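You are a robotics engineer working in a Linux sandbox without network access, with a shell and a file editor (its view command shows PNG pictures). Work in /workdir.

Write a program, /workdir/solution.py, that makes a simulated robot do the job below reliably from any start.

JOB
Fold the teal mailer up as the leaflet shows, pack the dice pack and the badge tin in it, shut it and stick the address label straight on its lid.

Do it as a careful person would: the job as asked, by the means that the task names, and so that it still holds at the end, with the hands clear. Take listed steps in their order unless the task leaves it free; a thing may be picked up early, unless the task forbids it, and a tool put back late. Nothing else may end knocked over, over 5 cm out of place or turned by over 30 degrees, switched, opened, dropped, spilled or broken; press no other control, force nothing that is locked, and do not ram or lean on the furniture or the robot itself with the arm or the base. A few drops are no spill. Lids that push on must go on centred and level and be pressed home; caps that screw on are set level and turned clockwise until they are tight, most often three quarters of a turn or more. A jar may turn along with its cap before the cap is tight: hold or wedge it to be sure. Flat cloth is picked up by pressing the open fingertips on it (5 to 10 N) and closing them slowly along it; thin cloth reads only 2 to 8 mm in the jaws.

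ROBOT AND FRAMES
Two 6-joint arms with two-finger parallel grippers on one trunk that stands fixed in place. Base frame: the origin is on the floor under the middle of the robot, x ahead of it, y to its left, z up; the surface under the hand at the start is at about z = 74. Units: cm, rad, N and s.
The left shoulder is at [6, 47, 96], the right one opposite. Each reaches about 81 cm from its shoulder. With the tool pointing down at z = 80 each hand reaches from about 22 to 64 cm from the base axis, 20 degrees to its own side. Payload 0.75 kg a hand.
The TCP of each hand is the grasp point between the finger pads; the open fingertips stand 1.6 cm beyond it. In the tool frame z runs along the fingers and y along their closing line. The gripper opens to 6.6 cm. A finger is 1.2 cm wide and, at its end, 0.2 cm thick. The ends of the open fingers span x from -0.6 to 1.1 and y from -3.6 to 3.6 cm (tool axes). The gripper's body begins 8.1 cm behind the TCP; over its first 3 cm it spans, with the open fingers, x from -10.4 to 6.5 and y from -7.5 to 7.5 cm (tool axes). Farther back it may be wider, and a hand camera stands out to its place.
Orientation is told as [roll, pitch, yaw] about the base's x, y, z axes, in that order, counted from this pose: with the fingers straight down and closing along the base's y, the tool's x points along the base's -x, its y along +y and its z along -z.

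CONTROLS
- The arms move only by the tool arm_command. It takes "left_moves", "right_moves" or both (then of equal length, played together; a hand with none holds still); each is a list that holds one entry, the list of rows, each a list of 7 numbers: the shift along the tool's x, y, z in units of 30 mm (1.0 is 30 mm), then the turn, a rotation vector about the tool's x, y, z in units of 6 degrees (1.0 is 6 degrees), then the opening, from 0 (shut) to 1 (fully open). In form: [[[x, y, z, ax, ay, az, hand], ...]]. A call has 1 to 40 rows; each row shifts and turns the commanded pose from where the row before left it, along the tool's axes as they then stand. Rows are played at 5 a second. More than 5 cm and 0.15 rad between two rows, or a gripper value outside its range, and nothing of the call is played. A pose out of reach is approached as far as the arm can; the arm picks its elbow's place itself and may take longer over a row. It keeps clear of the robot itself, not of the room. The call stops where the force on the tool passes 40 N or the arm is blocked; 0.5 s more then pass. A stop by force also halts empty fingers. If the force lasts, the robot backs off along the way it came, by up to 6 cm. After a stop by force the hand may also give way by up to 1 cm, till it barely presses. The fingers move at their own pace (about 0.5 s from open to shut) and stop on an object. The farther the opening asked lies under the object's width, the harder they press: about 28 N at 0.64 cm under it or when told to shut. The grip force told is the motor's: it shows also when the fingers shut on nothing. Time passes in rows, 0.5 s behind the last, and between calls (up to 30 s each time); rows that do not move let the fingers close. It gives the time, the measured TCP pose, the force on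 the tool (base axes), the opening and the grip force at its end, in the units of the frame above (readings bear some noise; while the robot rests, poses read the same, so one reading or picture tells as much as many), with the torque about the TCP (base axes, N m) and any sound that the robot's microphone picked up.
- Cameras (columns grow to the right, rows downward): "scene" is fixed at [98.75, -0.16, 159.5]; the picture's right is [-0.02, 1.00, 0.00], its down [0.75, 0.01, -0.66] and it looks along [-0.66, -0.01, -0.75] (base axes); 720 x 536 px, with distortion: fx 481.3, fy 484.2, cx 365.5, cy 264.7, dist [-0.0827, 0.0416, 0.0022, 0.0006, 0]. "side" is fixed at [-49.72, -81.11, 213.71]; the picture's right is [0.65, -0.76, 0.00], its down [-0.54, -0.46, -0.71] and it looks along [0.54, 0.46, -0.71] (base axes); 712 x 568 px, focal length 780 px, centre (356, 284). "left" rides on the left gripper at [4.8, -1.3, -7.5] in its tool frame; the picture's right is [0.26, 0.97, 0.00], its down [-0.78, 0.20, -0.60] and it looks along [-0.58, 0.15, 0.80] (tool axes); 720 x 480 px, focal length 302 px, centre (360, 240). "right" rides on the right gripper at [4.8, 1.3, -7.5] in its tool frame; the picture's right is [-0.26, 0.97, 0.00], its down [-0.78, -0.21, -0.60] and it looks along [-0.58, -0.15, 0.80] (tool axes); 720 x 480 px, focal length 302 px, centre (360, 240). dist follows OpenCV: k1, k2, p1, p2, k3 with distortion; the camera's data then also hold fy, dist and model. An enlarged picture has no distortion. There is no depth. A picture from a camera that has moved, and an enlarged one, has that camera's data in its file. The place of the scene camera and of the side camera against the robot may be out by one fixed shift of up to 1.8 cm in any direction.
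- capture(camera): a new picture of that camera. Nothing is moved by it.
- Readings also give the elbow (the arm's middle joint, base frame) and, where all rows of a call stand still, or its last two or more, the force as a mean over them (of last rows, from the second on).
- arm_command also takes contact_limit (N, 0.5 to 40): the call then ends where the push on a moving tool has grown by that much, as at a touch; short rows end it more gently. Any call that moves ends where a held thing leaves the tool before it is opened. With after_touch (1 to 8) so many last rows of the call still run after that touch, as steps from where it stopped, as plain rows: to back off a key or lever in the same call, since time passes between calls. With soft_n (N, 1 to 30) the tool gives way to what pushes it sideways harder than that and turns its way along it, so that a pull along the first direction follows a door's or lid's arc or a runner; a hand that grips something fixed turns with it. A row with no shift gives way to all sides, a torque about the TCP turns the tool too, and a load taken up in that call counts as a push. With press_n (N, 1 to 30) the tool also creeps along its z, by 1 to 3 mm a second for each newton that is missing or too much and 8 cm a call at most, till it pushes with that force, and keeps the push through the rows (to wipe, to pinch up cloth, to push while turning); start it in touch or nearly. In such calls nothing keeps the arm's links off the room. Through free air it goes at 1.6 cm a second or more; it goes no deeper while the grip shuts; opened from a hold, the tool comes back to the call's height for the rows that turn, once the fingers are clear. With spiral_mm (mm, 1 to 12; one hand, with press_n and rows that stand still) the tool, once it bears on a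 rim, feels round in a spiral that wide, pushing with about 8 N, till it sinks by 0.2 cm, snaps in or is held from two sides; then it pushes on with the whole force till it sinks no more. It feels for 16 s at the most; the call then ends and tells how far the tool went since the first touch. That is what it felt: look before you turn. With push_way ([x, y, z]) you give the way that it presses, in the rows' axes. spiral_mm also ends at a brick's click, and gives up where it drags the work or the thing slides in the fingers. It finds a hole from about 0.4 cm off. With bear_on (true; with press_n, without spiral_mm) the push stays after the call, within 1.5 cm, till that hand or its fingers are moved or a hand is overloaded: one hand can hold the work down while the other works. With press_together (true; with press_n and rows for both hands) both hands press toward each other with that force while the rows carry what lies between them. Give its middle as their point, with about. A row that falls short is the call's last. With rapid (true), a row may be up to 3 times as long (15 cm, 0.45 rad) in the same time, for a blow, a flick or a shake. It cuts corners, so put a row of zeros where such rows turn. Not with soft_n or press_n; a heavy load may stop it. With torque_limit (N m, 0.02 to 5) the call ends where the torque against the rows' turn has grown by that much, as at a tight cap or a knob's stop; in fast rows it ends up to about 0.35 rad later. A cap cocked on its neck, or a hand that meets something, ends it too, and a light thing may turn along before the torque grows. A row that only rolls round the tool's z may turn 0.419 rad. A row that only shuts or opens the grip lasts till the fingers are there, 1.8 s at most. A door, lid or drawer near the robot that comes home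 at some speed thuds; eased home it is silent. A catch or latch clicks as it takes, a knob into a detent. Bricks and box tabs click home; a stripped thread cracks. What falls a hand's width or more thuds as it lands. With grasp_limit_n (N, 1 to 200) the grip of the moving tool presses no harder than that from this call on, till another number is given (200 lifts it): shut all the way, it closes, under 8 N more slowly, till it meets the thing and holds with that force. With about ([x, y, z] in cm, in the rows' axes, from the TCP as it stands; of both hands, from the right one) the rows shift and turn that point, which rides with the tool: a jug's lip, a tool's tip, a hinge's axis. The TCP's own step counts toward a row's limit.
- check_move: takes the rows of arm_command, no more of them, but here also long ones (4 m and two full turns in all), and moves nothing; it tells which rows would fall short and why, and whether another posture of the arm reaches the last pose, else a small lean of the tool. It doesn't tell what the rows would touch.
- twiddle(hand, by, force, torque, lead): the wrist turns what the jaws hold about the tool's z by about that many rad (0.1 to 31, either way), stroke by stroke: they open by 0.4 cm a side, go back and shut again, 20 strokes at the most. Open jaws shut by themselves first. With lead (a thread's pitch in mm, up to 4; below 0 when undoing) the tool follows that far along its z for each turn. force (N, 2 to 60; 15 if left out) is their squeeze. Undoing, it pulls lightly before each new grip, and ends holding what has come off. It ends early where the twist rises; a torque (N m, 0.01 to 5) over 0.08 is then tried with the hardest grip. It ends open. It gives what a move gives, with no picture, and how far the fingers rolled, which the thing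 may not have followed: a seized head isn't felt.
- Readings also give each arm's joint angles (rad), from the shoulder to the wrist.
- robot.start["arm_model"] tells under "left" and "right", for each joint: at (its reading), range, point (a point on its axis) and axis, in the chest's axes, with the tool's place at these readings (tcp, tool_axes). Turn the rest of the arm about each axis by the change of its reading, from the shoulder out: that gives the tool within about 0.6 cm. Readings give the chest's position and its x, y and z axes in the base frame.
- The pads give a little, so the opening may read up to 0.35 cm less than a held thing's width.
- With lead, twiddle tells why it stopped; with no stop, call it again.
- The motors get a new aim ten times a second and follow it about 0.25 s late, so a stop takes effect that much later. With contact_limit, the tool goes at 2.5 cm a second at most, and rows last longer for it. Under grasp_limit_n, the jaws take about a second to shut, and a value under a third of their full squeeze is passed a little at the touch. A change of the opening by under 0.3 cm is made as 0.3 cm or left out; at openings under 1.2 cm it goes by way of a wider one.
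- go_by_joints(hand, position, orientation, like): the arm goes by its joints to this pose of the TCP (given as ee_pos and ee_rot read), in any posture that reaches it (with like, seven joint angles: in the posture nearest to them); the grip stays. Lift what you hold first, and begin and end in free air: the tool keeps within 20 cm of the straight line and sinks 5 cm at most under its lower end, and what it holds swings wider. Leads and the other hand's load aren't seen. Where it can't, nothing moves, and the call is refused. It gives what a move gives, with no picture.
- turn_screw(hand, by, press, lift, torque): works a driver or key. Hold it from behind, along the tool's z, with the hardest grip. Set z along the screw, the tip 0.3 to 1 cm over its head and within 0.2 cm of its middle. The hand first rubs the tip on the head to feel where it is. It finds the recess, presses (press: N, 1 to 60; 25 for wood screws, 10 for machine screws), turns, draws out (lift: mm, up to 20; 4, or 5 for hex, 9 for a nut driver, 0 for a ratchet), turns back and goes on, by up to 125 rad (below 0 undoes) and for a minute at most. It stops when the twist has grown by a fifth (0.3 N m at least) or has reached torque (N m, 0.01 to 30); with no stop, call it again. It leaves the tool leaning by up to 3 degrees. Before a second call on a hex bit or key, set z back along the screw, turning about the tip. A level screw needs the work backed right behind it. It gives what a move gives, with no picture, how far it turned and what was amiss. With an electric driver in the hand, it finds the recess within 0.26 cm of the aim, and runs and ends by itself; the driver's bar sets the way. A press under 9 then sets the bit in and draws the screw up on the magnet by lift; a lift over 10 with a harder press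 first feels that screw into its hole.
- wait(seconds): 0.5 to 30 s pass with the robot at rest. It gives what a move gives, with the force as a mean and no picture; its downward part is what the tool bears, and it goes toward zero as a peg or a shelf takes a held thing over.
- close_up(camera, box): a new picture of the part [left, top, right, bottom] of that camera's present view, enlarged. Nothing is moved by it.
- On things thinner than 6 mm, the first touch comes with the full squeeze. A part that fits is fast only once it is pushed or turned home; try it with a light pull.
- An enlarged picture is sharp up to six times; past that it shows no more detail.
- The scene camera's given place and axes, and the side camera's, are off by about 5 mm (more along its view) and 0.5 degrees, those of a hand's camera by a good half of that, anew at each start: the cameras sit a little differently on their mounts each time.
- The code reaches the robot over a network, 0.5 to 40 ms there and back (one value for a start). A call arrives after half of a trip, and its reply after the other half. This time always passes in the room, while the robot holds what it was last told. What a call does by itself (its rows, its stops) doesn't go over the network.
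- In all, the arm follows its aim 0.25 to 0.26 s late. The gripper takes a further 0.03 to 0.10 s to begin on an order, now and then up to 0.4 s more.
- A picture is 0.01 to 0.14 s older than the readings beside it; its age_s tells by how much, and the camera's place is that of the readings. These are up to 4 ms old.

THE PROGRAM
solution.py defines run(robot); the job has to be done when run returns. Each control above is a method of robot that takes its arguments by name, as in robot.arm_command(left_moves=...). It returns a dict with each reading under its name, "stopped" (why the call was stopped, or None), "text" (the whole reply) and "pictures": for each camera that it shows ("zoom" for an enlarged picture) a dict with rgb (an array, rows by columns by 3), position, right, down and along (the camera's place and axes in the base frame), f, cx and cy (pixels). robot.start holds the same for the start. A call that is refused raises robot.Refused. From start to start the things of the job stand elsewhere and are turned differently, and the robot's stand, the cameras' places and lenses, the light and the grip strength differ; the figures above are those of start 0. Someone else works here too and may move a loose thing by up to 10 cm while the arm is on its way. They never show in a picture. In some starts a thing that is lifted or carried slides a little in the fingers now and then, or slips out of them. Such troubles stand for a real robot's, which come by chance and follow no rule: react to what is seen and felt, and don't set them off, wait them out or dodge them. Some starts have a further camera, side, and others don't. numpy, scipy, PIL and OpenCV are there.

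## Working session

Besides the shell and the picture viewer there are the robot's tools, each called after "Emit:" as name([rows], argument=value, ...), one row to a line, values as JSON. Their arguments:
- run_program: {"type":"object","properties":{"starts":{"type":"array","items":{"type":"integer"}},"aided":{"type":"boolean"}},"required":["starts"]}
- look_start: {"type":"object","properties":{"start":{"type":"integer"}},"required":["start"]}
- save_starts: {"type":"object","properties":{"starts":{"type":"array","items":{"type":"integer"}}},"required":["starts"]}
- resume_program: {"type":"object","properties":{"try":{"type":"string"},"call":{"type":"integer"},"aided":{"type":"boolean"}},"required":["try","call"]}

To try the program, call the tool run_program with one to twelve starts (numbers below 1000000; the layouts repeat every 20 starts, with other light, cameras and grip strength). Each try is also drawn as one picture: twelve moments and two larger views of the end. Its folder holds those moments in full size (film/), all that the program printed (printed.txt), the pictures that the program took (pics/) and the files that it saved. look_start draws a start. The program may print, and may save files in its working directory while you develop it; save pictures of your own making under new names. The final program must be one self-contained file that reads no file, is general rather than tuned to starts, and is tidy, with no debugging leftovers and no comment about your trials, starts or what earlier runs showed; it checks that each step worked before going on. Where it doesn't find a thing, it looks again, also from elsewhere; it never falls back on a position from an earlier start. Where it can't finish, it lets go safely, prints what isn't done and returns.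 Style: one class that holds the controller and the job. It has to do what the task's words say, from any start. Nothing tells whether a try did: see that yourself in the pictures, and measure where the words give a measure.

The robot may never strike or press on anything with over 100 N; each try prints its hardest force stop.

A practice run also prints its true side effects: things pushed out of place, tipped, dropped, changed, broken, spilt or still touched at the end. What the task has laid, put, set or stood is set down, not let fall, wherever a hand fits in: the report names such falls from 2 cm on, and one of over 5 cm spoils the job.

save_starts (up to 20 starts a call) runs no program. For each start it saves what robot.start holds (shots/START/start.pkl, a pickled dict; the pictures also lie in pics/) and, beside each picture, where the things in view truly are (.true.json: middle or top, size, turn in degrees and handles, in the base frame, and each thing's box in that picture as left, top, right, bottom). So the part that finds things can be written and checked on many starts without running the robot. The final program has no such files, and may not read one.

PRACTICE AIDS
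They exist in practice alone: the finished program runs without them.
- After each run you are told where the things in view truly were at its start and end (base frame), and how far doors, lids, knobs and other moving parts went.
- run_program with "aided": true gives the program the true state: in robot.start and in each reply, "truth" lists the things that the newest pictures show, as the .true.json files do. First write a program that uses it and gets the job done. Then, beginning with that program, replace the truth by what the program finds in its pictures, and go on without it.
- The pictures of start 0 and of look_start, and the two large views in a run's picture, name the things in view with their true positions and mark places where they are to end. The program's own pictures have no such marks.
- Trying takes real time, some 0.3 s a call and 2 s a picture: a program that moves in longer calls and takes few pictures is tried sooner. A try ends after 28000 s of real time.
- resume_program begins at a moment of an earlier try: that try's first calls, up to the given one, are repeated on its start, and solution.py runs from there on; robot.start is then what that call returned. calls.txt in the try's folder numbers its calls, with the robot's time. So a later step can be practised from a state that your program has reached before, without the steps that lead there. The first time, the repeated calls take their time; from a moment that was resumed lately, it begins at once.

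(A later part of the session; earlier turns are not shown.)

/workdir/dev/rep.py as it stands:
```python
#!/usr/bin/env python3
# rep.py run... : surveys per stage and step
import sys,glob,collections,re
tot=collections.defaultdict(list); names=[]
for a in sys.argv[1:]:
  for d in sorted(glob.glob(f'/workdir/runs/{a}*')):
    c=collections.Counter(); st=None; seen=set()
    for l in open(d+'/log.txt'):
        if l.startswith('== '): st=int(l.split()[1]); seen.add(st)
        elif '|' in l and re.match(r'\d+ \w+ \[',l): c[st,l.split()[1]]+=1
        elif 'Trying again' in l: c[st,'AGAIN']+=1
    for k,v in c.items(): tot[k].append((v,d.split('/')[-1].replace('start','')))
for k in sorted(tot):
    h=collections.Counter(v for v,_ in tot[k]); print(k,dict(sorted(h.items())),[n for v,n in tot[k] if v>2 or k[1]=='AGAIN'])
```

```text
truly, at the start (base frame, cm): teal mailer middle [33.4, 6.7, 74.1], turned -95.0 degrees; dice pack middle [35.7, 42.9, 74.9], turned -21.0 degrees; teal mailer inside top [33.8, 6.7, 74.3], turned -95.0 degrees; badge tin middle [61.4, 44.1, 74.8], turned -141.0 degrees; address label middle [37.2, -42.1, 81.5], turned -81.0 degrees; teal mailer left inner wall middle [35.0, 25.4, 74.1], turned to 0.0 degrees (shut 90.0, open 0.0); teal mailer left wall top middle [34.7, 22.2, 74.1], turned to 0.0 degrees (shut 90.0, open 0.0); teal mailer left outer wall middle [34.5, 19.0, 74.1], turned to -0.0 degrees (shut 90.0, open 0.0); teal mailer left back ear middle [42.6, 17.3, 74.1], turned to 0.0 degrees (shut 90.0, open 0.0); teal mailer right outer wall middle [32.4, -5.6, 74.1], turned to -0.0 degrees (shut 90.0, open 0.0); teal mailer right wall top middle [32.2, -8.8, 74.1], turned to 0.0 degrees (shut 90.0, open 0.0); teal mailer right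 back ear middle [40.7, -5.3, 74.1], turned to 0.0 degrees (shut 90.0, open 0.0); teal mailer right inner wall middle [31.9, -12.0, 74.1], turned to 0.0 degrees (shut 90.0, open 0.0); teal mailer right front ear middle [24.3, -3.9, 74.1], turned to -0.0 degrees (shut 90.0, open 0.0); teal mailer left lid wing middle [50.8, 15.6, 74.1], turned to 0.0 degrees (shut 90.0, open 0.0); teal mailer left front ear middle [26.2, 18.7, 74.1], turned to -0.0 degrees (shut 90.0, open 0.0)
truly, at the end (base frame, cm): teal mailer middle [37.8, 2.0, 74.1], turned -92.0 degrees; teal mailer inside top [38.2, 2.0, 74.3], turned -92.0 degrees; badge tin middle [37.4, -1.0, 75.1], turned -102.0 degrees; address label middle [37.4, 0.3, 80.0], turned -93.0 degrees; teal mailer left wall top middle [38.2, 11.1, 80.0], turned to 93.1 degrees (shut 90.0, open 0.0); teal mailer left front ear middle [35.1, 11.2, 77.0], turned to 89.5 degrees (shut 90.0, open 0.0); teal mailer left outer wall middle [38.2, 11.4, 77.1], turned to 89.5 degrees (shut 90.0, open 0.0); teal mailer left inner wall middle [38.2, 10.7, 77.1], turned to 86.2 degrees (shut 90.0, open 0.0); teal mailer left lid wing middle [38.2, 9.8, 77.7], turned to 100.3 degrees (shut 90.0, open 0.0); teal mailer right wall top middle [37.4, -7.0, 80.0], turned to 93.1 degrees (shut 90.0, open 0.0); label feeder middle [42.0, -41.3, 77.7], turned -81.0 degrees; teal mailer left back ear middle [41.1, 10.9, 76.9], turned to 89.5 degrees (shut 90.0, open 0.0); teal mailer right outer wall middle [37.4, -7.3, 77.1], turned to 89.5 degrees (shut 90.0, open 0.0); teal mailer right front ear middle [34.4, -6.8, 77.0], turned to 89.5 degrees (shut 90.0, open 0.0); teal mailer right inner wall middle [37.4, -6.6, 77.1], turned to 86.2 degrees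 (shut 90.0, open 0.0); teal mailer right lid wing middle [37.6, -5.8, 77.7], turned to 100.0 degrees (shut 90.0, open 0.0)
truly, parts that move: teal mailer left inner wall turns from 90 (shut) to 0 (open) degrees: 0 at the start, -0.1 to 109.8 on the way, 86.2 at the end; teal mailer left wall top turns from 90 (shut) to 0 (open) degrees: 0 at the start, -0.4 to 94.8 on the way, 93.1 at the end; teal mailer left outer wall turns from 90 (shut) to 0 (open) degrees: -0 at the start, -0 to 90.4 on the way, 89.5 at the end; teal mailer left back ear turns from 90 (shut) to 0 (open) degrees: 0 at the start, -76.2 to 151.4 on the way, 89.5 at the end; teal mailer right outer wall turns from 90 (shut) to 0 (open) degrees: -0 at the start, -4.2 to 90.4 on the way, 89.5 at the end; teal mailer right wall top turns from 90 (shut) to 0 (open) degrees: 0 at the start, -0.6 to 99.1 on the way, 93.1 at the end; teal mailer right back ear turns from 90 (shut) to 0 (open) degrees: 0 at the start, -76.2 to 144 on the way, 89.5 at the end; teal mailer right inner wall turns from 90 (shut) to 0 (open) degrees: 0 at the start, 0 to 109.5 on the way, 86.2 at the end

start 197: the program ran to its end; ended at 1157 s after 412 calls; force stops 0; side effects: none; picture: runs/135_start197/film.png
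truly, at the start (base frame, cm): teal mailer middle [27.7, -2.0, 74.1], turned -76.0 degrees; dice pack middle [38.9, 36.6, 74.9], turned 100.0 degrees; teal mailer inside top [28.1, -1.9, 74.3], turned -76.0 degrees; badge tin middle [62.2, 31.9, 74.8], turned 169.0 degrees; address label middle [45.2, -48.6, 81.5], turned -107.0 degrees; teal mailer right back ear middle [38.4, -11.1, 74.1], turned to 0.0 degrees (shut 90.0, open 0.0); teal mailer right outer wall middle [30.7, -13.9, 74.1], turned to -0.0 degrees (shut 90.0, open 0.0); teal mailer right wall top middle [31.4, -17.1, 74.1], turned to 0.0 degrees (shut 90.0, open 0.0); teal mailer back wall middle [35.9, 0.0, 74.1], turned to -0.0 degrees (shut 90.0, open 0.0); teal mailer right inner wall middle [32.2, -20.2, 74.1], turned to 0.0 degrees (shut 90.0, open 0.0); teal mailer right lid wing middle [46.3, -8.1, 74.1], turned to 0.0 degrees (shut 90.0, open 0.0); teal mailer right front ear middle [22.5, -15.0, 74.1], turned to -0.0 degrees (shut 90.0, open 0.0); teal mailer lid middle [43.8, 2.0, 74.1], turned to -0.0 degrees (shut 90.0, open 0.0); teal mailer front wall middle [19.6, -3.9, 74.1], turned to 0.0 degrees (shut 90.0, open 0.0); teal mailer left back ear middle [33.0, 11.0, 74.1], turned to 0.0 degrees (shut 90.0, open 0.0); teal mailer left inner wall middle [23.3, 16.3, 74.1], turned to 0.0 degrees (shut 90.0, open 0.0)
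truly, at the end (base frame, cm): teal mailer middle [37.3, 1.6, 74.1], turned -91.0 degrees; dice pack middle [36.9, 5.0, 75.2], turned 0.0 degrees; teal mailer inside top [37.7, 1.6, 74.3], turned -91.0 degrees; badge tin middle [36.8, -1.4, 75.1], turned -150.0 degrees; address label middle [37.2, -0.2, 80.0], turned -91.0 degrees; teal mailer left wall top middle [37.4, 10.7, 80.0], turned to 93.1 degrees (shut 90.0, open 0.0); teal mailer left front ear middle [34.4, 10.7, 77.0], turned to 89.5 degrees (shut 90.0, open 0.0); teal mailer left outer wall middle [37.4, 11.0, 77.1], turned to 89.5 degrees (shut 90.0, open 0.0); teal mailer right wall top middle [37.3, -7.4, 80.0], turned to 93.7 degrees (shut 90.0, open 0.0); teal mailer left inner wall middle [37.4, 10.3, 77.1], turned to 86.2 degrees (shut 90.0, open 0.0); teal mailer left lid wing middle [37.5, 9.5, 77.7], turned to 100.1 degrees (shut 90.0, open 0.0); teal mailer left back ear middle [40.4, 10.6, 76.9], turned to 89.5 degrees (shut 90.0, open 0.0); teal mailer right front ear middle [34.2, -7.4, 77.0], turned to 89.5 degrees (shut 90.0, open 0.0); teal mailer right outer wall middle [37.3, -7.7, 77.1], turned to 89.5 degrees (shut 90.0, open 0.0); teal mailer right inner wall middle [37.3, -7.0, 77.1], turned to 85.6 degrees (shut 90.0, open 0.0); teal mailer right lid wing middle [37.4, -6.2, 77.7], turned to 99.8 degrees (shut 90.0, open 0.0)
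truly, parts that move: teal mailer right back ear turns from 90 (shut) to 0 (open) degrees: 0 at the start, -77.6 to 139.6 on the way, 89.5 at the end; teal mailer right outer wall turns from 90 (shut) to 0 (open) degrees: -0 at the start, -3.7 to 90.4 on the way, 89.5 at the end; teal mailer right wall top turns from 90 (shut) to 0 (open) degrees: 0 at the start, -0.9 to 98.9 on the way, 93.7 at the end; teal mailer back wall turns from 90 (shut) to 0 (open) degrees: -0 at the start, -0.1 to 162.4 on the way, 91 at the end; teal mailer right inner wall turns from 90 (shut) to 0 (open) degrees: 0 at the start, 0 to 107.3 on the way, 85.6 at the end; teal mailer right lid wing turns from 90 (shut) to 0 (open) degrees: 0 at the start, 0 to 172 on the way, 99.8 at the end; teal mailer right front ear turns from 90 (shut) to 0 (open) degrees: -0 at the start, -65.7 to 166.7 on the way, 89.5 at the end; teal mailer lid turns from 90 (shut) to 0 (open) degrees: -0 at the start, -3.5 to 91.5 on the way, 91.5 at the end

start 198: the program ran to its end; ended at 1199 s after 433 calls; force stops 0; side effects: none; picture: runs/135_start198/film.png
truly, at the start (base frame, cm): teal mailer middle [31.9, -10.8, 74.1], turned -100.0 degrees; dice pack middle [51.4, 22.6, 74.9], turned 133.0 degrees; teal mailer inside top [32.3, -10.9, 74.3], turned -100.0 degrees; badge tin middle [57.1, 33.7, 74.8], turned -117.0 degrees; address label middle [44.9, -55.4, 81.5], turned -116.0 degrees; teal mailer right back ear middle [38.0, -23.5, 74.1], turned to 0.0 degrees (shut 90.0, open 0.0); teal mailer left front ear middle [25.9, 1.9, 74.1], turned to -0.0 degrees (shut 90.0, open 0.0); teal mailer right wall top middle [29.1, -26.1, 74.1], turned to 0.0 degrees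 (shut 90.0, open 0.0); teal mailer left wall top middle [34.8, 4.5, 74.1], turned to 0.0 degrees (shut 90.0, open 0.0); teal mailer right outer wall middle [29.7, -22.9, 74.1], turned to -0.0 degrees (shut 90.0, open 0.0); teal mailer right inner wall middle [28.5, -29.3, 74.1], turned to 0.0 degrees (shut 90.0, open 0.0); teal mailer left inner wall middle [35.3, 7.7, 74.1], turned to 0.0 degrees (shut 90.0, open 0.0); teal mailer left outer wall middle [34.2, 1.3, 74.1], turned to -0.0 degrees (shut 90.0, open 0.0); teal mailer right lid wing middle [46.4, -24.0, 74.1], turned to 0.0 degrees (shut 90.0, open 0.0); teal mailer back wall middle [40.2, -12.3, 74.1], turned to -0.0 degrees (shut 90.0, open 0.0); teal mailer left back ear middle [42.1, -1.1, 74.1], turned to 0.0 degrees (shut 90.0, open 0.0)
truly, at the end (base frame, cm): teal mailer middle [38.0, 2.3, 74.1], turned -90.0 degrees; dice pack middle [37.1, 5.8, 75.2], turned -179.0 degrees; badge tin middle [37.6, -0.7, 75.1], turned -75.0 degrees; address label middle [38.1, 0.6, 80.0], turned -90.0 degrees; teal mailer left wall top middle [38.0, 11.3, 80.0], turned to 92.7 degrees (shut 90.0, open 0.0); teal mailer left front ear middle [34.9, 11.3, 77.0], turned to 89.5 degrees (shut 90.0, open 0.0); teal mailer left outer wall middle [38.0, 11.7, 77.1], turned to 89.5 degrees (shut 90.0, open 0.0); teal mailer left lid wing middle [38.1, 10.3, 77.7], turned to 95.3 degrees (shut 90.0, open 0.0); teal mailer left inner wall middle [38.0, 11.0, 77.1], turned to 86.6 degrees (shut 90.0, open 0.0); teal mailer right wall top middle [38.1, -6.7, 80.0], turned to 93.4 degrees (shut 90.0, open 0.0); lead plug middle [41.4, 38.6, 74.7], turned -90.0 degrees; teal mailer right front ear middle [35.0, -6.7,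 77.0], turned to 89.5 degrees (shut 90.0, open 0.0); motor lead middle [29.1, 42.2, 74.3]; teal mailer right outer wall middle [38.1, -7.0, 77.1], turned to 89.5 degrees (shut 90.0, open 0.0); teal mailer right inner wall middle [38.1, -6.3, 77.1], turned to 85.9 degrees (shut 90.0, open 0.0); teal mailer right lid wing middle [38.2, -5.5, 77.7], turned to 99.1 degrees (shut 90.0, open 0.0)
truly, parts that move: teal mailer right back ear turns from 90 (shut) to 0 (open) degrees: 0 at the start, -76.3 to 157.7 on the way, 89.5 at the end; teal mailer left front ear turns from 90 (shut) to 0 (open) degrees: -0 at the start, -68.7 to 162.1 on the way, 89.5 at the end; teal mailer right wall top turns from 90 (shut) to 0 (open) degrees: 0 at the start, -0.6 to 99.2 on the way, 93.4 at the end; teal mailer left wall top turns from 90 (shut) to 0 (open) degrees: 0 at the start, -0.7 to 94.7 on the way, 92.7 at the end; teal mailer right outer wall turns from 90 (shut) to 0 (open) degrees: -0 at the start, -2.4 to 90.5 on the way, 89.5 at the end; teal mailer right inner wall turns from 90 (shut) to 0 (open) degrees: 0 at the start, 0 to 109.6 on the way, 85.9 at the end; teal mailer left inner wall turns from 90 (shut) to 0 (open) degrees: 0 at the start, 0 to 108.4 on the way, 86.6 at the end; teal mailer left outer wall turns from 90 (shut) to 0 (open) degrees: -0 at the start, -0.1 to 90.5 on the way, 89.5 at the end

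start 199: the program ran to its end; ended at 1129 s after 395 calls; force stops 0; side effects: none; picture: runs/135_start199/film.png
truly, at the start (base frame, cm): teal mailer middle [26.3, 1.6, 74.1], turned -94.0 degrees; dice pack middle [56.9, 47.5, 74.9], turned 98.0 degrees; teal mailer inside top [26.7, 1.6, 74.3], turned -94.0 degrees; badge tin middle [32.8, 37.9, 74.8], turned -72.0 degrees; address label middle [34.2, -36.1, 81.5], turned -107.0 degrees; teal mailer back wall middle [34.7, 1.1, 74.1], turned to -0.0 degrees (shut 90.0, open 0.0); teal mailer right back ear middle [33.8, -10.2, 74.1], turned to 0.0 degrees (shut 90.0, open 0.0); teal mailer right outer wall middle [25.6, -10.7, 74.1], turned to -0.0 degrees (shut 90.0, open 0.0); teal mailer right wall top middle [25.4, -13.9, 74.1], turned to 0.0 degrees (shut 90.0, open 0.0); teal mailer front wall middle [18.0, 2.1, 74.1], turned to -0.0 degrees (shut 90.0, open 0.0); teal mailer right front ear middle [17.4, -9.2, 74.1], turned to -0.0 degrees (shut 90.0, open 0.0); teal mailer lid middle [42.9, 0.6, 74.1], turned to -0.0 degrees (shut 90.0, open 0.0); teal mailer right lid wing middle [42.3, -9.7, 74.1], turned to 0.0 degrees (shut 90.0, open 0.0); teal mailer right inner wall middle [25.2, -17.2, 74.1], turned to 0.0 degrees (shut 90.0, open 0.0); teal mailer left back ear middle [35.2, 12.5, 74.1], turned to 0.0 degrees (shut 90.0, open 0.0); teal mailer left outer wall middle [27.1, 13.9, 74.1], turned to -0.0 degrees (shut 90.0, open 0.0)
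truly, at the end (base frame, cm): teal mailer middle [38.2, 0.8, 74.1], turned -91.0 degrees; dice pack middle [37.6, 4.1, 75.2], turned 179.0 degrees; teal mailer inside top [38.6, 0.8, 74.3], turned -91.0 degrees; badge tin middle [38.4, -2.1, 75.1], turned 168.0 degrees; address label middle [38.1, -1.0, 80.0], turned -90.0 degrees; label feeder middle [38.8, -37.5, 77.7], turned -107.0 degrees; teal mailer left wall top middle [38.3, 9.8, 80.0], turned to 92.4 degrees (shut 90.0, open 0.0); teal mailer right wall top middle [38.0, -8.2, 80.0], turned to 93.6 degrees (shut 90.0, open 0.0); teal mailer left front ear middle [35.2, 9.9, 77.0], turned to 89.5 degrees (shut 90.0, open 0.0); teal mailer left outer wall middle [38.3, 10.2, 77.1], turned to 89.5 degrees (shut 90.0, open 0.0); teal mailer left inner wall middle [38.3, 9.5, 77.1], turned to 86.9 degrees (shut 90.0, open 0.0); teal mailer left lid wing middle [38.4, 8.7, 77.7], turned to 99.9 degrees (shut 90.0, open 0.0); teal mailer left back ear middle [41.3, 9.8, 76.9], turned to 89.5 degrees (shut 90.0, open 0.0); teal mailer right front ear middle [35.0, -8.1, 77.0], turned to 89.5 degrees (shut 90.0, open 0.0); teal mailer right outer wall middle [38.0, -8.5, 77.1], turned to 89.5 degrees (shut 90.0, open 0.0); teal mailer right inner wall middle [38.1, -7.8, 77.1], turned to 85.7 degrees (shut 90.0, open 0.0)
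truly, parts that move: teal mailer back wall turns from 90 (shut) to 0 (open) degrees: -0 at the start, -0.1 to 162.1 on the way, 91 at the end; teal mailer right back ear turns from 90 (shut) to 0 (open) degrees: 0 at the start, -76.6 to 146.9 on the way, 89.5 at the end; teal mailer right outer wall turns from 90 (shut) to 0 (open) degrees: -0 at the start, -1.9 to 90.4 on the way, 89.5 at the end; teal mailer right wall top turns from 90 (shut) to 0 (open) degrees: 0 at the start, -0.8 to 99.1 on the way, 93.6 at the end; teal mailer front wall turns from 90 (shut) to 0 (open) degrees: -0 at the start, -0 to 158.1 on the way, 89.3 at the end; teal mailer right front ear turns from 90 (shut) to 0 (open) degrees: -0 at the start, -62.8 to 158.9 on the way, 89.5 at the end; teal mailer lid turns from 90 (shut) to 0 (open) degrees: -0 at the start, -8.6 to 91.5 on the way, 91.5 at the end; teal mailer right lid wing turns from 90 (shut) to 0 (open) degrees: 0 at the start, 0 to 172 on the way, 100.2 at the end
```

```bash
cd /workdir; dev/s 135 | cut -c1-250; python3 dev/rep.py 135 | grep -vE "\{1: [0-9]+\} \[\]"
```

```text
135_start196 OK 0:1 1:0 2:2 3:3 4:3 5:2 6:3 7:1 8:2 9:4 10:1 11:2 12:2 13:2 14:2 END 398 t 1118.3 ['392 label off [0 0.1] -0.7 true [-0.1 0 -0.1 -1.0]']
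135_start197 OK 0:1 1:0 2:2 3:3 4:3 5:2 6:3 7:1 8:2 9:4 10:1 11:3 12:2 13:2 14:2 END 412 t 1157.0 ['406 label off [0.0 0.1] -0.7 true [0.0 0.2 -0.1 0.0]']
      [11] the dice pack was missed
135_start198 OK 0:1 1:1 2:2 3:3 4:3 5:2 6:3 7:1 8:2 9:4 10:1 11:2 12:2 13:2 14:2 END 433 t 1199.1 ['427 label off [-0.1 0.1] -0.7 true [-0.1 0.4 -0.1 0.0]']
135_start199 OK 0:1 1:0 2:2 3:3 4:3 5:2 6:3 7:1 8:2 9:5 10:1 11:2 12:2 13:2 14:2 END 395 t 1129.3 ['389 label off [-0.1 0.2] 0.2 true [0.0 0.2 -0.1 1.0]']
135_start88 OK 0:1 1:0 2:3 3:3 4:3 5:2 6:3 7:1 8:2 9:4 10:1 11:2 12:2 13:2 14:2 END 405 t 1127.7 ['399 label off [-0.1 0.1] -0.9 true [0.1 0.2 -0.1 0.0]']
135_start89 OK 0:1 1:0 2:2 3:3 4:3 5:2 6:3 7:1 8:2 9:4 10:1 11:2 12:2 13:2 14:2 END 400 t 1140.9 ['394 label off [0.1 0] -0.7 true [-0.1 -0.1 -0.1 0.0]']
135_start90 OK 0:1 1:0 2:3 3:3 4:3 5:2 6:3 7:1 8:2 9:4 10:1 11:2 12:2 13:2 14:2 END 397 t 1140.2 ['391 label off [-0.1 -0.2] -0.3 true [-0.1 -0.1 -0.1 0.0]']
135_start91 OK 0:1 1:3 2:3 3:3 4:3 5:2 6:3 7:1 8:2 9:4 10:1 11:2 12:2 13:2 14:2 END 486 t 1295.1 ['480 label off [-0.1 0.3] -1.3 true [0 0.5 -0.1 -1.0]']
      [1] the badge tin was missed
135_start92 OK 0:1 1:0 2:2 3:3 4:3 5:2 6:3 7:1 8:2 9:4 10:1 11:2 12:2 13:2 14:2 END 391 t 1123.0 ['385 label off [0.2 0.5] -0.5 true [0.1 0.6 -0.1 0.0]']
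135_start93 OK 0:1 1:0 2:2 3:3 4:3 5:2 6:3 7:1 8:2 9:4 10:1 11:2 12:2 13:2 14:2 END 388 t 1109.8 ['382 label off [0.1 0] -0.5 true [-0.2 -0.1 -0.1 0.0]']
135_start94 OK 0:1 1:0 2:3 3:3 4:3 5:2 6:3 7:1 8:2 9:4 10:1 11:2 12:2 13:2 14:2 END 390 t 1087.7 ['384 label off [0.3 0.3] -0.5 true [0.2 0.1 -0.1 -1.0]']
135_start95 OK 0:1 1:1 2:2 3:3 4:3 5:2 6:3 7:1 8:2 9:4 10:1 11:2 12:2 13:2 14:2 END 410 t 1152.6 ['404 label off [0.3 0.3] -0.9 true [0 0.5 -0.1 -1.0]']
(1, 'AGAIN') {1: 1} ['135_91']
(1, 'move_aside') {1: 2, 2: 1} []
(2, 'drag') {1: 8, 2: 4} []
(6, 'leave') {2: 12} []
(9, 'leave') {2: 11, 3: 1} ['135_199']
(11, 'AGAIN') {1: 1} ['135_197']
(11, 'look_inside') {2: 11, 3: 1} ['135_197']
(12, 'leave') {2: 12} []
(14, 'leave') {2: 12} []
```

```bash
cd /workdir && dev/mk final && wc -l solution.py && grep -n "Dev\|pickle\|log(\|truth\|open(" solution.py; python3 -m pyflakes solution.py 2>&1 | head; grep -n "#" solution.py | head -80
```

```text
1631 solution.py
1209:    def reopen(self):
1581:                return self.press_lid() if self.folds['lid'] > 66 else self.reopen()
python3.13: No module named pyflakes
42:# Calibration of one arm: six joint offsets, a shift of its base, a shift and a turn of its camera.
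312:# Places on the table for the stages of the work, and the hand poses (tip, tilt, azimuth, roll) for calibrating.
324:# The fingertip that curls an inner wall down (x, z, lean, lean back, opening, push): at first, and once it has been bent.
332:WIDEST_BEARING = 31  # Beyond it the forearm that lands the label would have to roll past its stop.
384:    # Moving
590:    # Seeing
860:    # Working the card
1309:    # The loose things
1518:    # The job
```

```bash
cd /workdir && cat dev/mk && sed -n 1,140p solution.py
```

```text
#!/usr/bin/env python3
# mk final | mk [first last [run]]  (run: resume from that run's mark of stage first)
import sys,glob,pickle,base64
src=''.join(open(f).read() for f in sorted(glob.glob('/workdir/src/*.py')))
import os
a=sys.argv[1:]; peek=[int(x) if x.isdigit() else x for x in os.environ.get('PEEK','').split(',') if x]
if a!=['final']:
    first,last=(int(a[0]),int(a[1])) if a else (0,99); st=''
    if len(a)>2:
        d=glob.glob(f'/workdir/runs/{a[2]}*')[0]; m=pickle.load(open(d+'/rec.pkl','rb'))['marks'][a[3] if len(a)>3 else first]; st=base64.b64encode(pickle.dumps(m)).decode(); print(d.split('/')[-1],'call',m['n'])
    src+=open('/workdir/dev/hook.py').read()+f'\nSTATE={st!r}\nFIRST,LAST,VERBOSE={first},{last},0\nPEEK={peek!r}\n'
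if os.environ.get('X') and a!=['final']: src+=open('/workdir/dev/'+os.environ['X']+'.py').read()
open('/workdir/solution.py','w').write(src); compile(src,'solution.py','exec')
"""Folds the teal mailer, packs the dice pack and the badge tin, shuts it and labels its lid.

The work is laid out in the mailer's frame: X along the front wall to the robot's right, Y toward the lid,
Z up from the table (cm, degrees, N). The hand cameras first calibrate both arms on the flat blank; from then
on a hinged model of the blank is fitted to their pictures to follow the mailer and to check every fold.
"""
import re
from contextlib import suppress
from itertools import cycle

import cv2
import numpy as np
from scipy.ndimage import map_coordinates
from scipy.optimize import least_squares
from scipy.spatial.transform import Rotation

LEFT, RIGHT = -1, 1
HANDS = {LEFT: 'left', RIGHT: 'right'}
UP = np.array([0, 0, 1.])
DOWN = np.diag([-1., 1, -1])
TABLE = 74.
SQUARE = -np.pi / 2

SHOULDERS = {side: np.array([6., -47 * side, 96]) for side in HANDS}
UPPER_ARM, FOREARM, ELBOW_OFFSET = np.hypot(30, 6), 30., np.arctan2(6, 30)
FLANGE = np.array([[0, 0, 1.], [0, 1, 0], [-1, 0, 0]])
Q_LOW = np.array([-3., -1.78, .52, -3, -1.8, -3])
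Q_HIGH = np.array([3., 1.18, 3.07, 3, 2.16, 3])
STIFFNESS = np.array([43, 265, 227, 10, 37, 10.])
SAG = np.array([0, .0028, .0016, .013, 0, 0])
FRICTION = np.array([.0023, .0025, .001, .0033, .0033, .002])
LOAD_FRICTION = np.array([0, .00145, .0017, 0, 0, 0])
TIP, SPAN = np.array([.31, 0, 1.6]), 6.6
HAND_CORNERS = np.array([(x, y * side, z) for side in HANDS for x, y, z in
                         ((-10.4, 2.3, -8.1), (6.5, 2.8, -7.4), (0, 7.7, -8.1), (-2.4, 5.6, -5.1), (2.3, 5.6, -5.1))])
FINGER_CORNERS = np.array([(x, y, z) for xs, ys, z in (((-.18, .8), (0, .3), 1.6), ((-2.4, 2.3), (0, 2.3), -5.1))
                           for x in xs for y in ys])
FINGER_HUE = np.array([1.02, 1, .91])
PLATFORM, LEAFLET = (18, 83.3), np.array([63, -8, 91.])
FOCAL, CENTRE = 302.1, np.array([359.5, 239.5])

# Calibration of one arm: six joint offsets, a shift of its base, a shift and a turn of its camera.
CAL_MEAN = np.r_[np.radians([1, 0, 0, -3.5, 1, 0]), np.zeros(9)]
CAL_SPREAD = np.r_[np.radians([1.5, .7, .7, 3, 1.2, 2]), [.5] * 3, [.25] * 3, [.006] * 3]


def vec(*values):
    return np.array(values, float)


def unit(v):
    return np.asarray(v, float) / np.linalg.norm(v)


def turn(rotvec):
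    return cv2.Rodrigues(np.asarray(rotvec, float))[0]


def turn_vector(R):
    return Rotation.from_matrix(R).as_rotvec()


def rx(degrees):
    return turn([np.radians(degrees), 0, 0])


def ry(degrees):
    return turn([0, np.radians(degrees), 0])


def rz(degrees):
    return turn([0, 0, np.radians(degrees)])


def lean(side, inward, back=0, roll=0):
    """Tool axes: the tip leans inward and toward the lid; at roll 0 the jaws close along X."""
    return ry(side * inward) @ rx(back) @ rz(90 - side * roll) @ DOWN


def tilt(side, by, azimuth, roll=0):
    """Tool axes: the tip leans by an angle toward an azimuth counted from inward toward the lid."""
    a = np.radians(azimuth)
    return turn(np.radians(by) * vec(np.sin(a), side * np.cos(a), 0)) @ rz(90 - side * roll) @ DOWN


def lower(R):
    """Which finger's tip is the lower one."""
    return -np.sign(R[2, 1])


def fingertip(opening, finger):
    return TIP + [0, finger * (opening * SPAN / 2 + .1), 0]


def key(at=None, R=None, jaw=None, rows=1, push=None, finger=None):
    """A waypoint of a fingertip (finger 0: midway between both); what is left out stays as it is."""
    given = dict(at=at, R=R, jaw=jaw, rows=rows, push=push, finger=finger)
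    return {name: np.array(value, float) if name == 'at' else value for name, value in given.items() if value is not None}


def arm_chain(side, q):
    """TCP, tool axes, and the joints' axes and places in the base frame."""
    shoulder = SHOULDERS[side]
    waist = turn([0, 0, side * q[0]])
    upper = waist @ turn([0, q[1], 0])
    fore = upper @ turn([0, q[2] - np.pi / 2, 0])
    rolled = fore @ turn([side * q[3], 0, 0])
    hand = rolled @ turn([0, q[4], 0])
    elbow = shoulder + upper @ [6, 0, 30]
    wrist = elbow + fore[:, 0] * FOREARM
    axes = np.array([side * UP, waist[:, 1], waist[:, 1], side * fore[:, 0], rolled[:, 1], side * hand[:, 0]])
    places = np.array([shoulder, shoulder, elbow, wrist, wrist, wrist])
    return wrist + hand[:, 0] * 20, hand @ turn([side * q[5], 0, 0]) @ FLANGE, axes, places


def arm_joints(side, tcp, R):
    """Joint angles for a TCP pose; beyond its reach the arm is stretched toward it."""
    w = tcp - 20 * R[:, 2] - SHOULDERS[side]
    cosine = np.clip((w @ w - UPPER_ARM ** 2 - FOREARM ** 2) / (2 * UPPER_ARM * FOREARM), -1, 1)
    heading, bend = np.arctan2(w[1], w[0]), np.arccos(cosine)
    rise = np.arctan2(np.hypot(w[0], w[1]), w[2]) - np.arctan2(FOREARM * np.sin(bend), UPPER_ARM + FOREARM * cosine)
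    M = (turn([0, 0, heading]) @ turn([0, rise + bend - np.pi / 2, 0])).T @ R @ FLANGE.T
    return vec(side * heading, rise - ELBOW_OFFSET, bend + ELBOW_OFFSET, side * np.arctan2(M[1, 0], -M[2, 0]),
               np.arccos(np.clip(M[0, 0], -1, 1)), side * np.arctan2(M[0, 1], M[0, 2]))


def gravity_torque(side, q):
    tcp, R, axes, places = arm_chain(side, q)
    masses = [((places[1] + places[2]) / 2, .8, 2), ((places[2] + places[3]) / 2, .9, 3),
              (tcp - R[:, 2] * 11 - R[:, 0] * 2.5, .9, 6)]
    return sum((np.cross(axes, at - places) @ -UP) * .098 * kg * (np.arange(6) < joints) for at, kg, joints in masses)


def blank_panels():
    """The flat blank: name -> (parent, point on the crease, crease axis, outline counter-clockwise)."""
    def mirrored(half):
        return half + [(-x, y) for x, y in half[::-1]]

    def flipped(half):
        return [(x, -y) for x, y in half[::-1]]
```

Emit:
run_program(starts=[200,201,202,203,204,205,206,207,208,209,210,211], aided=false)

```text
start 200: the program ran to its end; ended at 1171 s after 409 calls; force stops 0; side effects: none; picture: runs/136_start200/film.png
truly, at the start (base frame, cm): teal mailer middle [31.5, -7.6, 74.1], turned -61.0 degrees; dice pack middle [35.1, 44.7, 74.9], turned 44.0 degrees; teal mailer inside top [31.9, -7.5, 74.3], turned -61.0 degrees; badge tin middle [57.7, 34.7, 74.8], turned 121.0 degrees; address label middle [46.2, -41.4, 81.5], turned -126.0 degrees; teal mailer right outer wall middle [37.5, -18.4, 74.1], turned to -0.0 degrees (shut 90.0, open 0.0); teal mailer right wall top middle [39.1, -21.3, 74.1], turned to 0.0 degrees (shut 90.0, open 0.0); teal mailer right inner wall middle [40.6, -24.1, 74.1], turned to 0.0 degrees (shut 90.0, open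 0.0); teal mailer right back ear middle [44.2, -13.6, 74.1], turned to 0.0 degrees (shut 90.0, open 0.0); teal mailer right front ear middle [29.8, -21.6, 74.1], turned to -0.0 degrees (shut 90.0, open 0.0); teal mailer back wall middle [38.8, -3.6, 74.1], turned to -0.0 degrees (shut 90.0, open 0.0); teal mailer front wall middle [24.2, -11.7, 74.1], turned to 0.0 degrees (shut 90.0, open 0.0); teal mailer right lid wing middle [51.0, -8.7, 74.1], turned to 0.0 degrees (shut 90.0, open 0.0); teal mailer lid middle [46.0, 0.4, 74.1], turned to -0.0 degrees (shut 90.0, open 0.0); teal mailer left lid wing middle [41.0, 9.4, 74.1], turned to 0.0 degrees (shut 90.0, open 0.0); teal mailer left back ear middle [33.2, 6.3, 74.1], turned to 0.0 degrees (shut 90.0, open 0.0)
truly, at the end (base frame, cm): teal mailer middle [37.9, 2.1, 74.1], turned -92.0 degrees; dice pack middle [37.9, 5.6, 75.2], turned 178.0 degrees; teal mailer inside top [38.3, 2.1, 74.3], turned -92.0 degrees; badge tin middle [37.6, -0.8, 75.1], turned 161.0 degrees; address label middle [38.0, 0.3, 80.0], turned -92.0 degrees; teal mailer left wall top middle [38.3, 11.1, 80.0], turned to 91.0 degrees (shut 90.0, open 0.0); teal mailer left front ear middle [35.2, 11.2, 77.0], turned to 89.5 degrees (shut 90.0, open 0.0); teal mailer left outer wall middle [38.3, 11.4, 77.1], turned to 89.5 degrees (shut 90.0, open 0.0); teal mailer left inner wall middle [38.3, 10.7, 77.1], turned to 88.3 degrees (shut 90.0, open 0.0); teal mailer left lid wing middle [38.3, 9.9, 77.7], turned to 100.0 degrees (shut 90.0, open 0.0); teal mailer right wall top middle [37.6, -6.9, 80.0], turned to 93.8 degrees (shut 90.0, open 0.0); teal mailer left back ear middle [41.3, 11.0, 76.9], turned to 89.5 degrees (shut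 90.0, open 0.0); teal mailer right front ear middle [34.5, -6.8, 77.0], turned to 89.5 degrees (shut 90.0, open 0.0); teal mailer right outer wall middle [37.6, -7.2, 77.1], turned to 89.5 degrees (shut 90.0, open 0.0); teal mailer right inner wall middle [37.6, -6.5, 77.1], turned to 85.4 degrees (shut 90.0, open 0.0); teal mailer right lid wing middle [37.7, -5.7, 77.7], turned to 100.0 degrees (shut 90.0, open 0.0)
truly, parts that move: teal mailer right outer wall turns from 90 (shut) to 0 (open) degrees: -0 at the start, -2.1 to 90.4 on the way, 89.5 at the end; teal mailer right wall top turns from 90 (shut) to 0 (open) degrees: 0 at the start, -0.8 to 99.2 on the way, 93.8 at the end; teal mailer right inner wall turns from 90 (shut) to 0 (open) degrees: 0 at the start, 0 to 110.1 on the way, 85.4 at the end; teal mailer right back ear turns from 90 (shut) to 0 (open) degrees: 0 at the start, -76.1 to 154.5 on the way, 89.5 at the end; teal mailer right front ear turns from 90 (shut) to 0 (open) degrees: -0 at the start, -65.6 to 161.8 on the way, 89.5 at the end; teal mailer back wall turns from 90 (shut) to 0 (open) degrees: -0 at the start, -0.1 to 161.9 on the way, 91 at the end; teal mailer front wall turns from 90 (shut) to 0 (open) degrees: 0 at the start, 0 to 159.2 on the way, 89.4 at the end; teal mailer right lid wing turns from 90 (shut) to 0 (open) degrees: 0 at the start, 0 to 172 on the way, 100 at the end
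The mailer is folded, packed, shut and labelled.

start 201: the program ran to its end; ended at 1201 s after 443 calls; force stops 0; side effects: none; picture: runs/136_start201/film.png
truly, at the start (base frame, cm): teal mailer middle [33.0, -3.9, 74.1], turned -124.0 degrees; dice pack middle [53.3, 37.1, 74.9], turned 18.0 degrees; teal mailer inside top [33.4, -4.1, 74.3], turned -124.0 degrees; badge tin middle [53.7, 27.9, 74.8], turned 176.0 degrees; address label middle [40.5, -47.0, 81.5], turned -75.0 degrees; teal mailer left inner wall middle [43.5, 11.7, 74.1], turned to 0.0 degrees (shut 90.0, open 0.0); teal mailer left front ear middle [32.5, 10.1, 74.1], turned to -0.0 degrees (shut 90.0, open 0.0); teal mailer left wall top middle [41.7, 9.1, 74.1], turned to 0.0 degrees (shut 90.0, open 0.0); teal mailer left outer wall middle [39.9, 6.3, 74.1], turned to -0.0 degrees (shut 90.0, open 0.0); teal mailer right back ear middle [33.6, -17.9, 74.1], turned to 0.0 degrees (shut 90.0, open 0.0); teal mailer right outer wall middle [26.2, -14.1, 74.1], turned to -0.0 degrees (shut 90.0, open 0.0); teal mailer right wall top middle [24.4, -16.9, 74.1], turned to 0.0 degrees (shut 90.0, open 0.0); teal mailer right inner wall middle [22.6, -19.6, 74.1], turned to 0.0 degrees (shut 90.0, open 0.0); teal mailer back wall middle [40.0, -8.5, 74.1], turned to -0.0 degrees (shut 90.0, open 0.0); teal mailer right lid wing middle [41.1, -21.7, 74.1], turned to 0.0 degrees (shut 90.0, open 0.0); teal mailer right front ear middle [19.9, -8.8, 74.1], turned to -0.0 degrees (shut 90.0, open 0.0)
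truly, at the end (base frame, cm): teal mailer middle [38.2, 1.9, 74.1], turned -91.0 degrees; dice pack middle [37.8, 5.4, 75.2], turned -2.0 degrees; teal mailer inside top [38.6, 1.9, 74.3], turned -91.0 degrees; badge tin middle [38.0, -1.2, 75.1], turned 49.0 degrees; address label middle [38.1, 0.3, 80.0], turned -92.0 degrees; teal mailer left wall top middle [38.4, 10.9, 80.0], turned to 92.2 degrees (shut 90.0, open 0.0); teal mailer left front ear middle [35.4, 11.0, 77.0], turned to 89.5 degrees (shut 90.0, open 0.0); teal mailer left outer wall middle [38.4, 11.3, 77.1], turned to 89.5 degrees (shut 90.0, open 0.0); teal mailer right wall top middle [38.0, -7.1, 80.0], turned to 93.5 degrees (shut 90.0, open 0.0); teal mailer left inner wall middle [38.4, 10.5, 77.1], turned to 87.1 degrees (shut 90.0, open 0.0); teal mailer left lid wing middle [38.5, 9.7, 77.7], turned to 99.8 degrees (shut 90.0, open 0.0); teal mailer left back ear middle [41.4, 10.9, 76.9], turned to 89.5 degrees (shut 90.0, open 0.0); teal mailer right front ear middle [35.0, -7.0, 77.0], turned to 89.5 degrees (shut 90.0, open 0.0); teal mailer right outer wall middle [38.0, -7.4, 77.1], turned to 89.5 degrees (shut 90.0, open 0.0); teal mailer right inner wall middle [38.0, -6.7, 77.1], turned to 85.8 degrees (shut 90.0, open 0.0); teal mailer right lid wing middle [38.1, -5.9, 77.7], turned to 100.2 degrees (shut 90.0, open 0.0)
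truly, parts that move: teal mailer left inner wall turns from 90 (shut) to 0 (open) degrees: 0 at the start, 0 to 110.8 on the way, 87.1 at the end; teal mailer left front ear turns from 90 (shut) to 0 (open) degrees: -0 at the start, -61.6 to 156.6 on the way, 89.5 at the end; teal mailer left wall top turns from 90 (shut) to 0 (open) degrees: 0 at the start, -0.3 to 94.6 on the way, 92.2 at the end; teal mailer left outer wall turns from 90 (shut) to 0 (open) degrees: -0 at the start, -0 to 90.4 on the way, 89.5 at the end; teal mailer right back ear turns from 90 (shut) to 0 (open) degrees: 0 at the start, -75.1 to 145.8 on the way, 89.5 at the end; teal mailer right outer wall turns from 90 (shut) to 0 (open) degrees: -0 at the start, -3 to 90.4 on the way, 89.5 at the end; teal mailer right wall top turns from 90 (shut) to 0 (open) degrees: 0 at the start, -0.7 to 98.9 on the way, 93.5 at the end; teal mailer right inner wall turns from 90 (shut) to 0 (open) degrees: 0 at the start, 0 to 109.6 on the way, 85.8 at the end
Trying again: the badge tin was missed
The mailer is folded, packed, shut and labelled.

start 202: the program ran to its end; ended at 1074 s after 381 calls; force stops 0; side effects: none; picture: runs/136_start202/film.png
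truly, at the start (base frame, cm): teal mailer middle [25.7, 1.8, 74.1], turned -92.0 degrees; dice pack middle [52.6, 45.4, 74.9], turned 52.0 degrees; teal mailer inside top [26.1, 1.8, 74.3], turned -92.0 degrees; badge tin middle [37.6, 32.8, 74.8], turned 99.0 degrees; address label middle [46.3, -43.8, 81.5], turned -101.0 degrees; teal mailer right outer wall middle [25.3, -10.5, 74.1], turned to -0.0 degrees (shut 90.0, open 0.0); teal mailer right back ear middle [33.6, -9.8, 74.1], turned to 0.0 degrees (shut 90.0, open 0.0); teal mailer right wall top middle [25.2, -13.8, 74.1], turned to 0.0 degrees (shut 90.0, open 0.0); teal mailer back wall middle [34.1, 1.5, 74.1], turned to -0.0 degrees (shut 90.0, open 0.0); teal mailer right front ear middle [17.2, -9.3, 74.1], turned to -0.0 degrees (shut 90.0, open 0.0); teal mailer right inner wall middle [25.1, -17.0, 74.1], turned to 0.0 degrees (shut 90.0, open 0.0); teal mailer front wall middle [17.4, 2.1, 74.1], turned to -0.0 degrees (shut 90.0, open 0.0); teal mailer right lid wing middle [42.0, -9.1, 74.1], turned to 0.0 degrees (shut 90.0, open 0.0); teal mailer lid middle [42.3, 1.2, 74.1], turned to -0.0 degrees (shut 90.0, open 0.0); teal mailer left back ear middle [34.3, 12.9, 74.1], turned to 0.0 degrees (shut 90.0, open 0.0); teal mailer left outer wall middle [26.2, 14.1, 74.1], turned to -0.0 degrees (shut 90.0, open 0.0)
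truly, at the end (base frame, cm): teal mailer middle [38.9, 2.7, 74.1], turned -89.0 degrees; dice pack middle [38.4, 6.2, 75.2], turned 1.0 degrees; teal mailer inside top [39.3, 2.7, 74.3], turned -89.0 degrees; badge tin middle [38.6, -0.5, 75.1], turned 22.0 degrees; address label middle [38.5, 1.1, 80.0], turned -90.0 degrees; teal mailer left wall top middle [38.7, 11.7, 80.0], turned to 92.4 degrees (shut 90.0, open 0.0); teal mailer left front ear middle [35.7, 11.7, 77.0], turned to 89.5 degrees (shut 90.0, open 0.0); teal mailer left outer wall middle [38.7, 12.1, 77.1], turned to 89.5 degrees (shut 90.0, open 0.0); teal mailer left lid wing middle [38.9, 10.6, 77.7], turned to 99.7 degrees (shut 90.0, open 0.0); teal mailer left inner wall middle [38.7, 11.4, 77.1], turned to 86.9 degrees (shut 90.0, open 0.0); teal mailer left back ear middle [41.7, 11.8, 76.9], turned to 89.5 degrees (shut 90.0, open 0.0); teal mailer right wall top middle [39.0, -6.3, 80.0], turned to 93.1 degrees (shut 90.0, open 0.0); teal mailer right outer wall middle [39.0, -6.6, 77.1], turned to 89.5 degrees (shut 90.0, open 0.0); teal mailer right inner wall middle [39.0, -5.9, 77.1], turned to 86.2 degrees (shut 90.0, open 0.0); teal mailer lid middle [38.9, 2.7, 79.8], turned to 91.5 degrees (shut 90.0, open 0.0); teal mailer right lid wing middle [39.1, -5.1, 77.7], turned to 100.0 degrees (shut 90.0, open 0.0)
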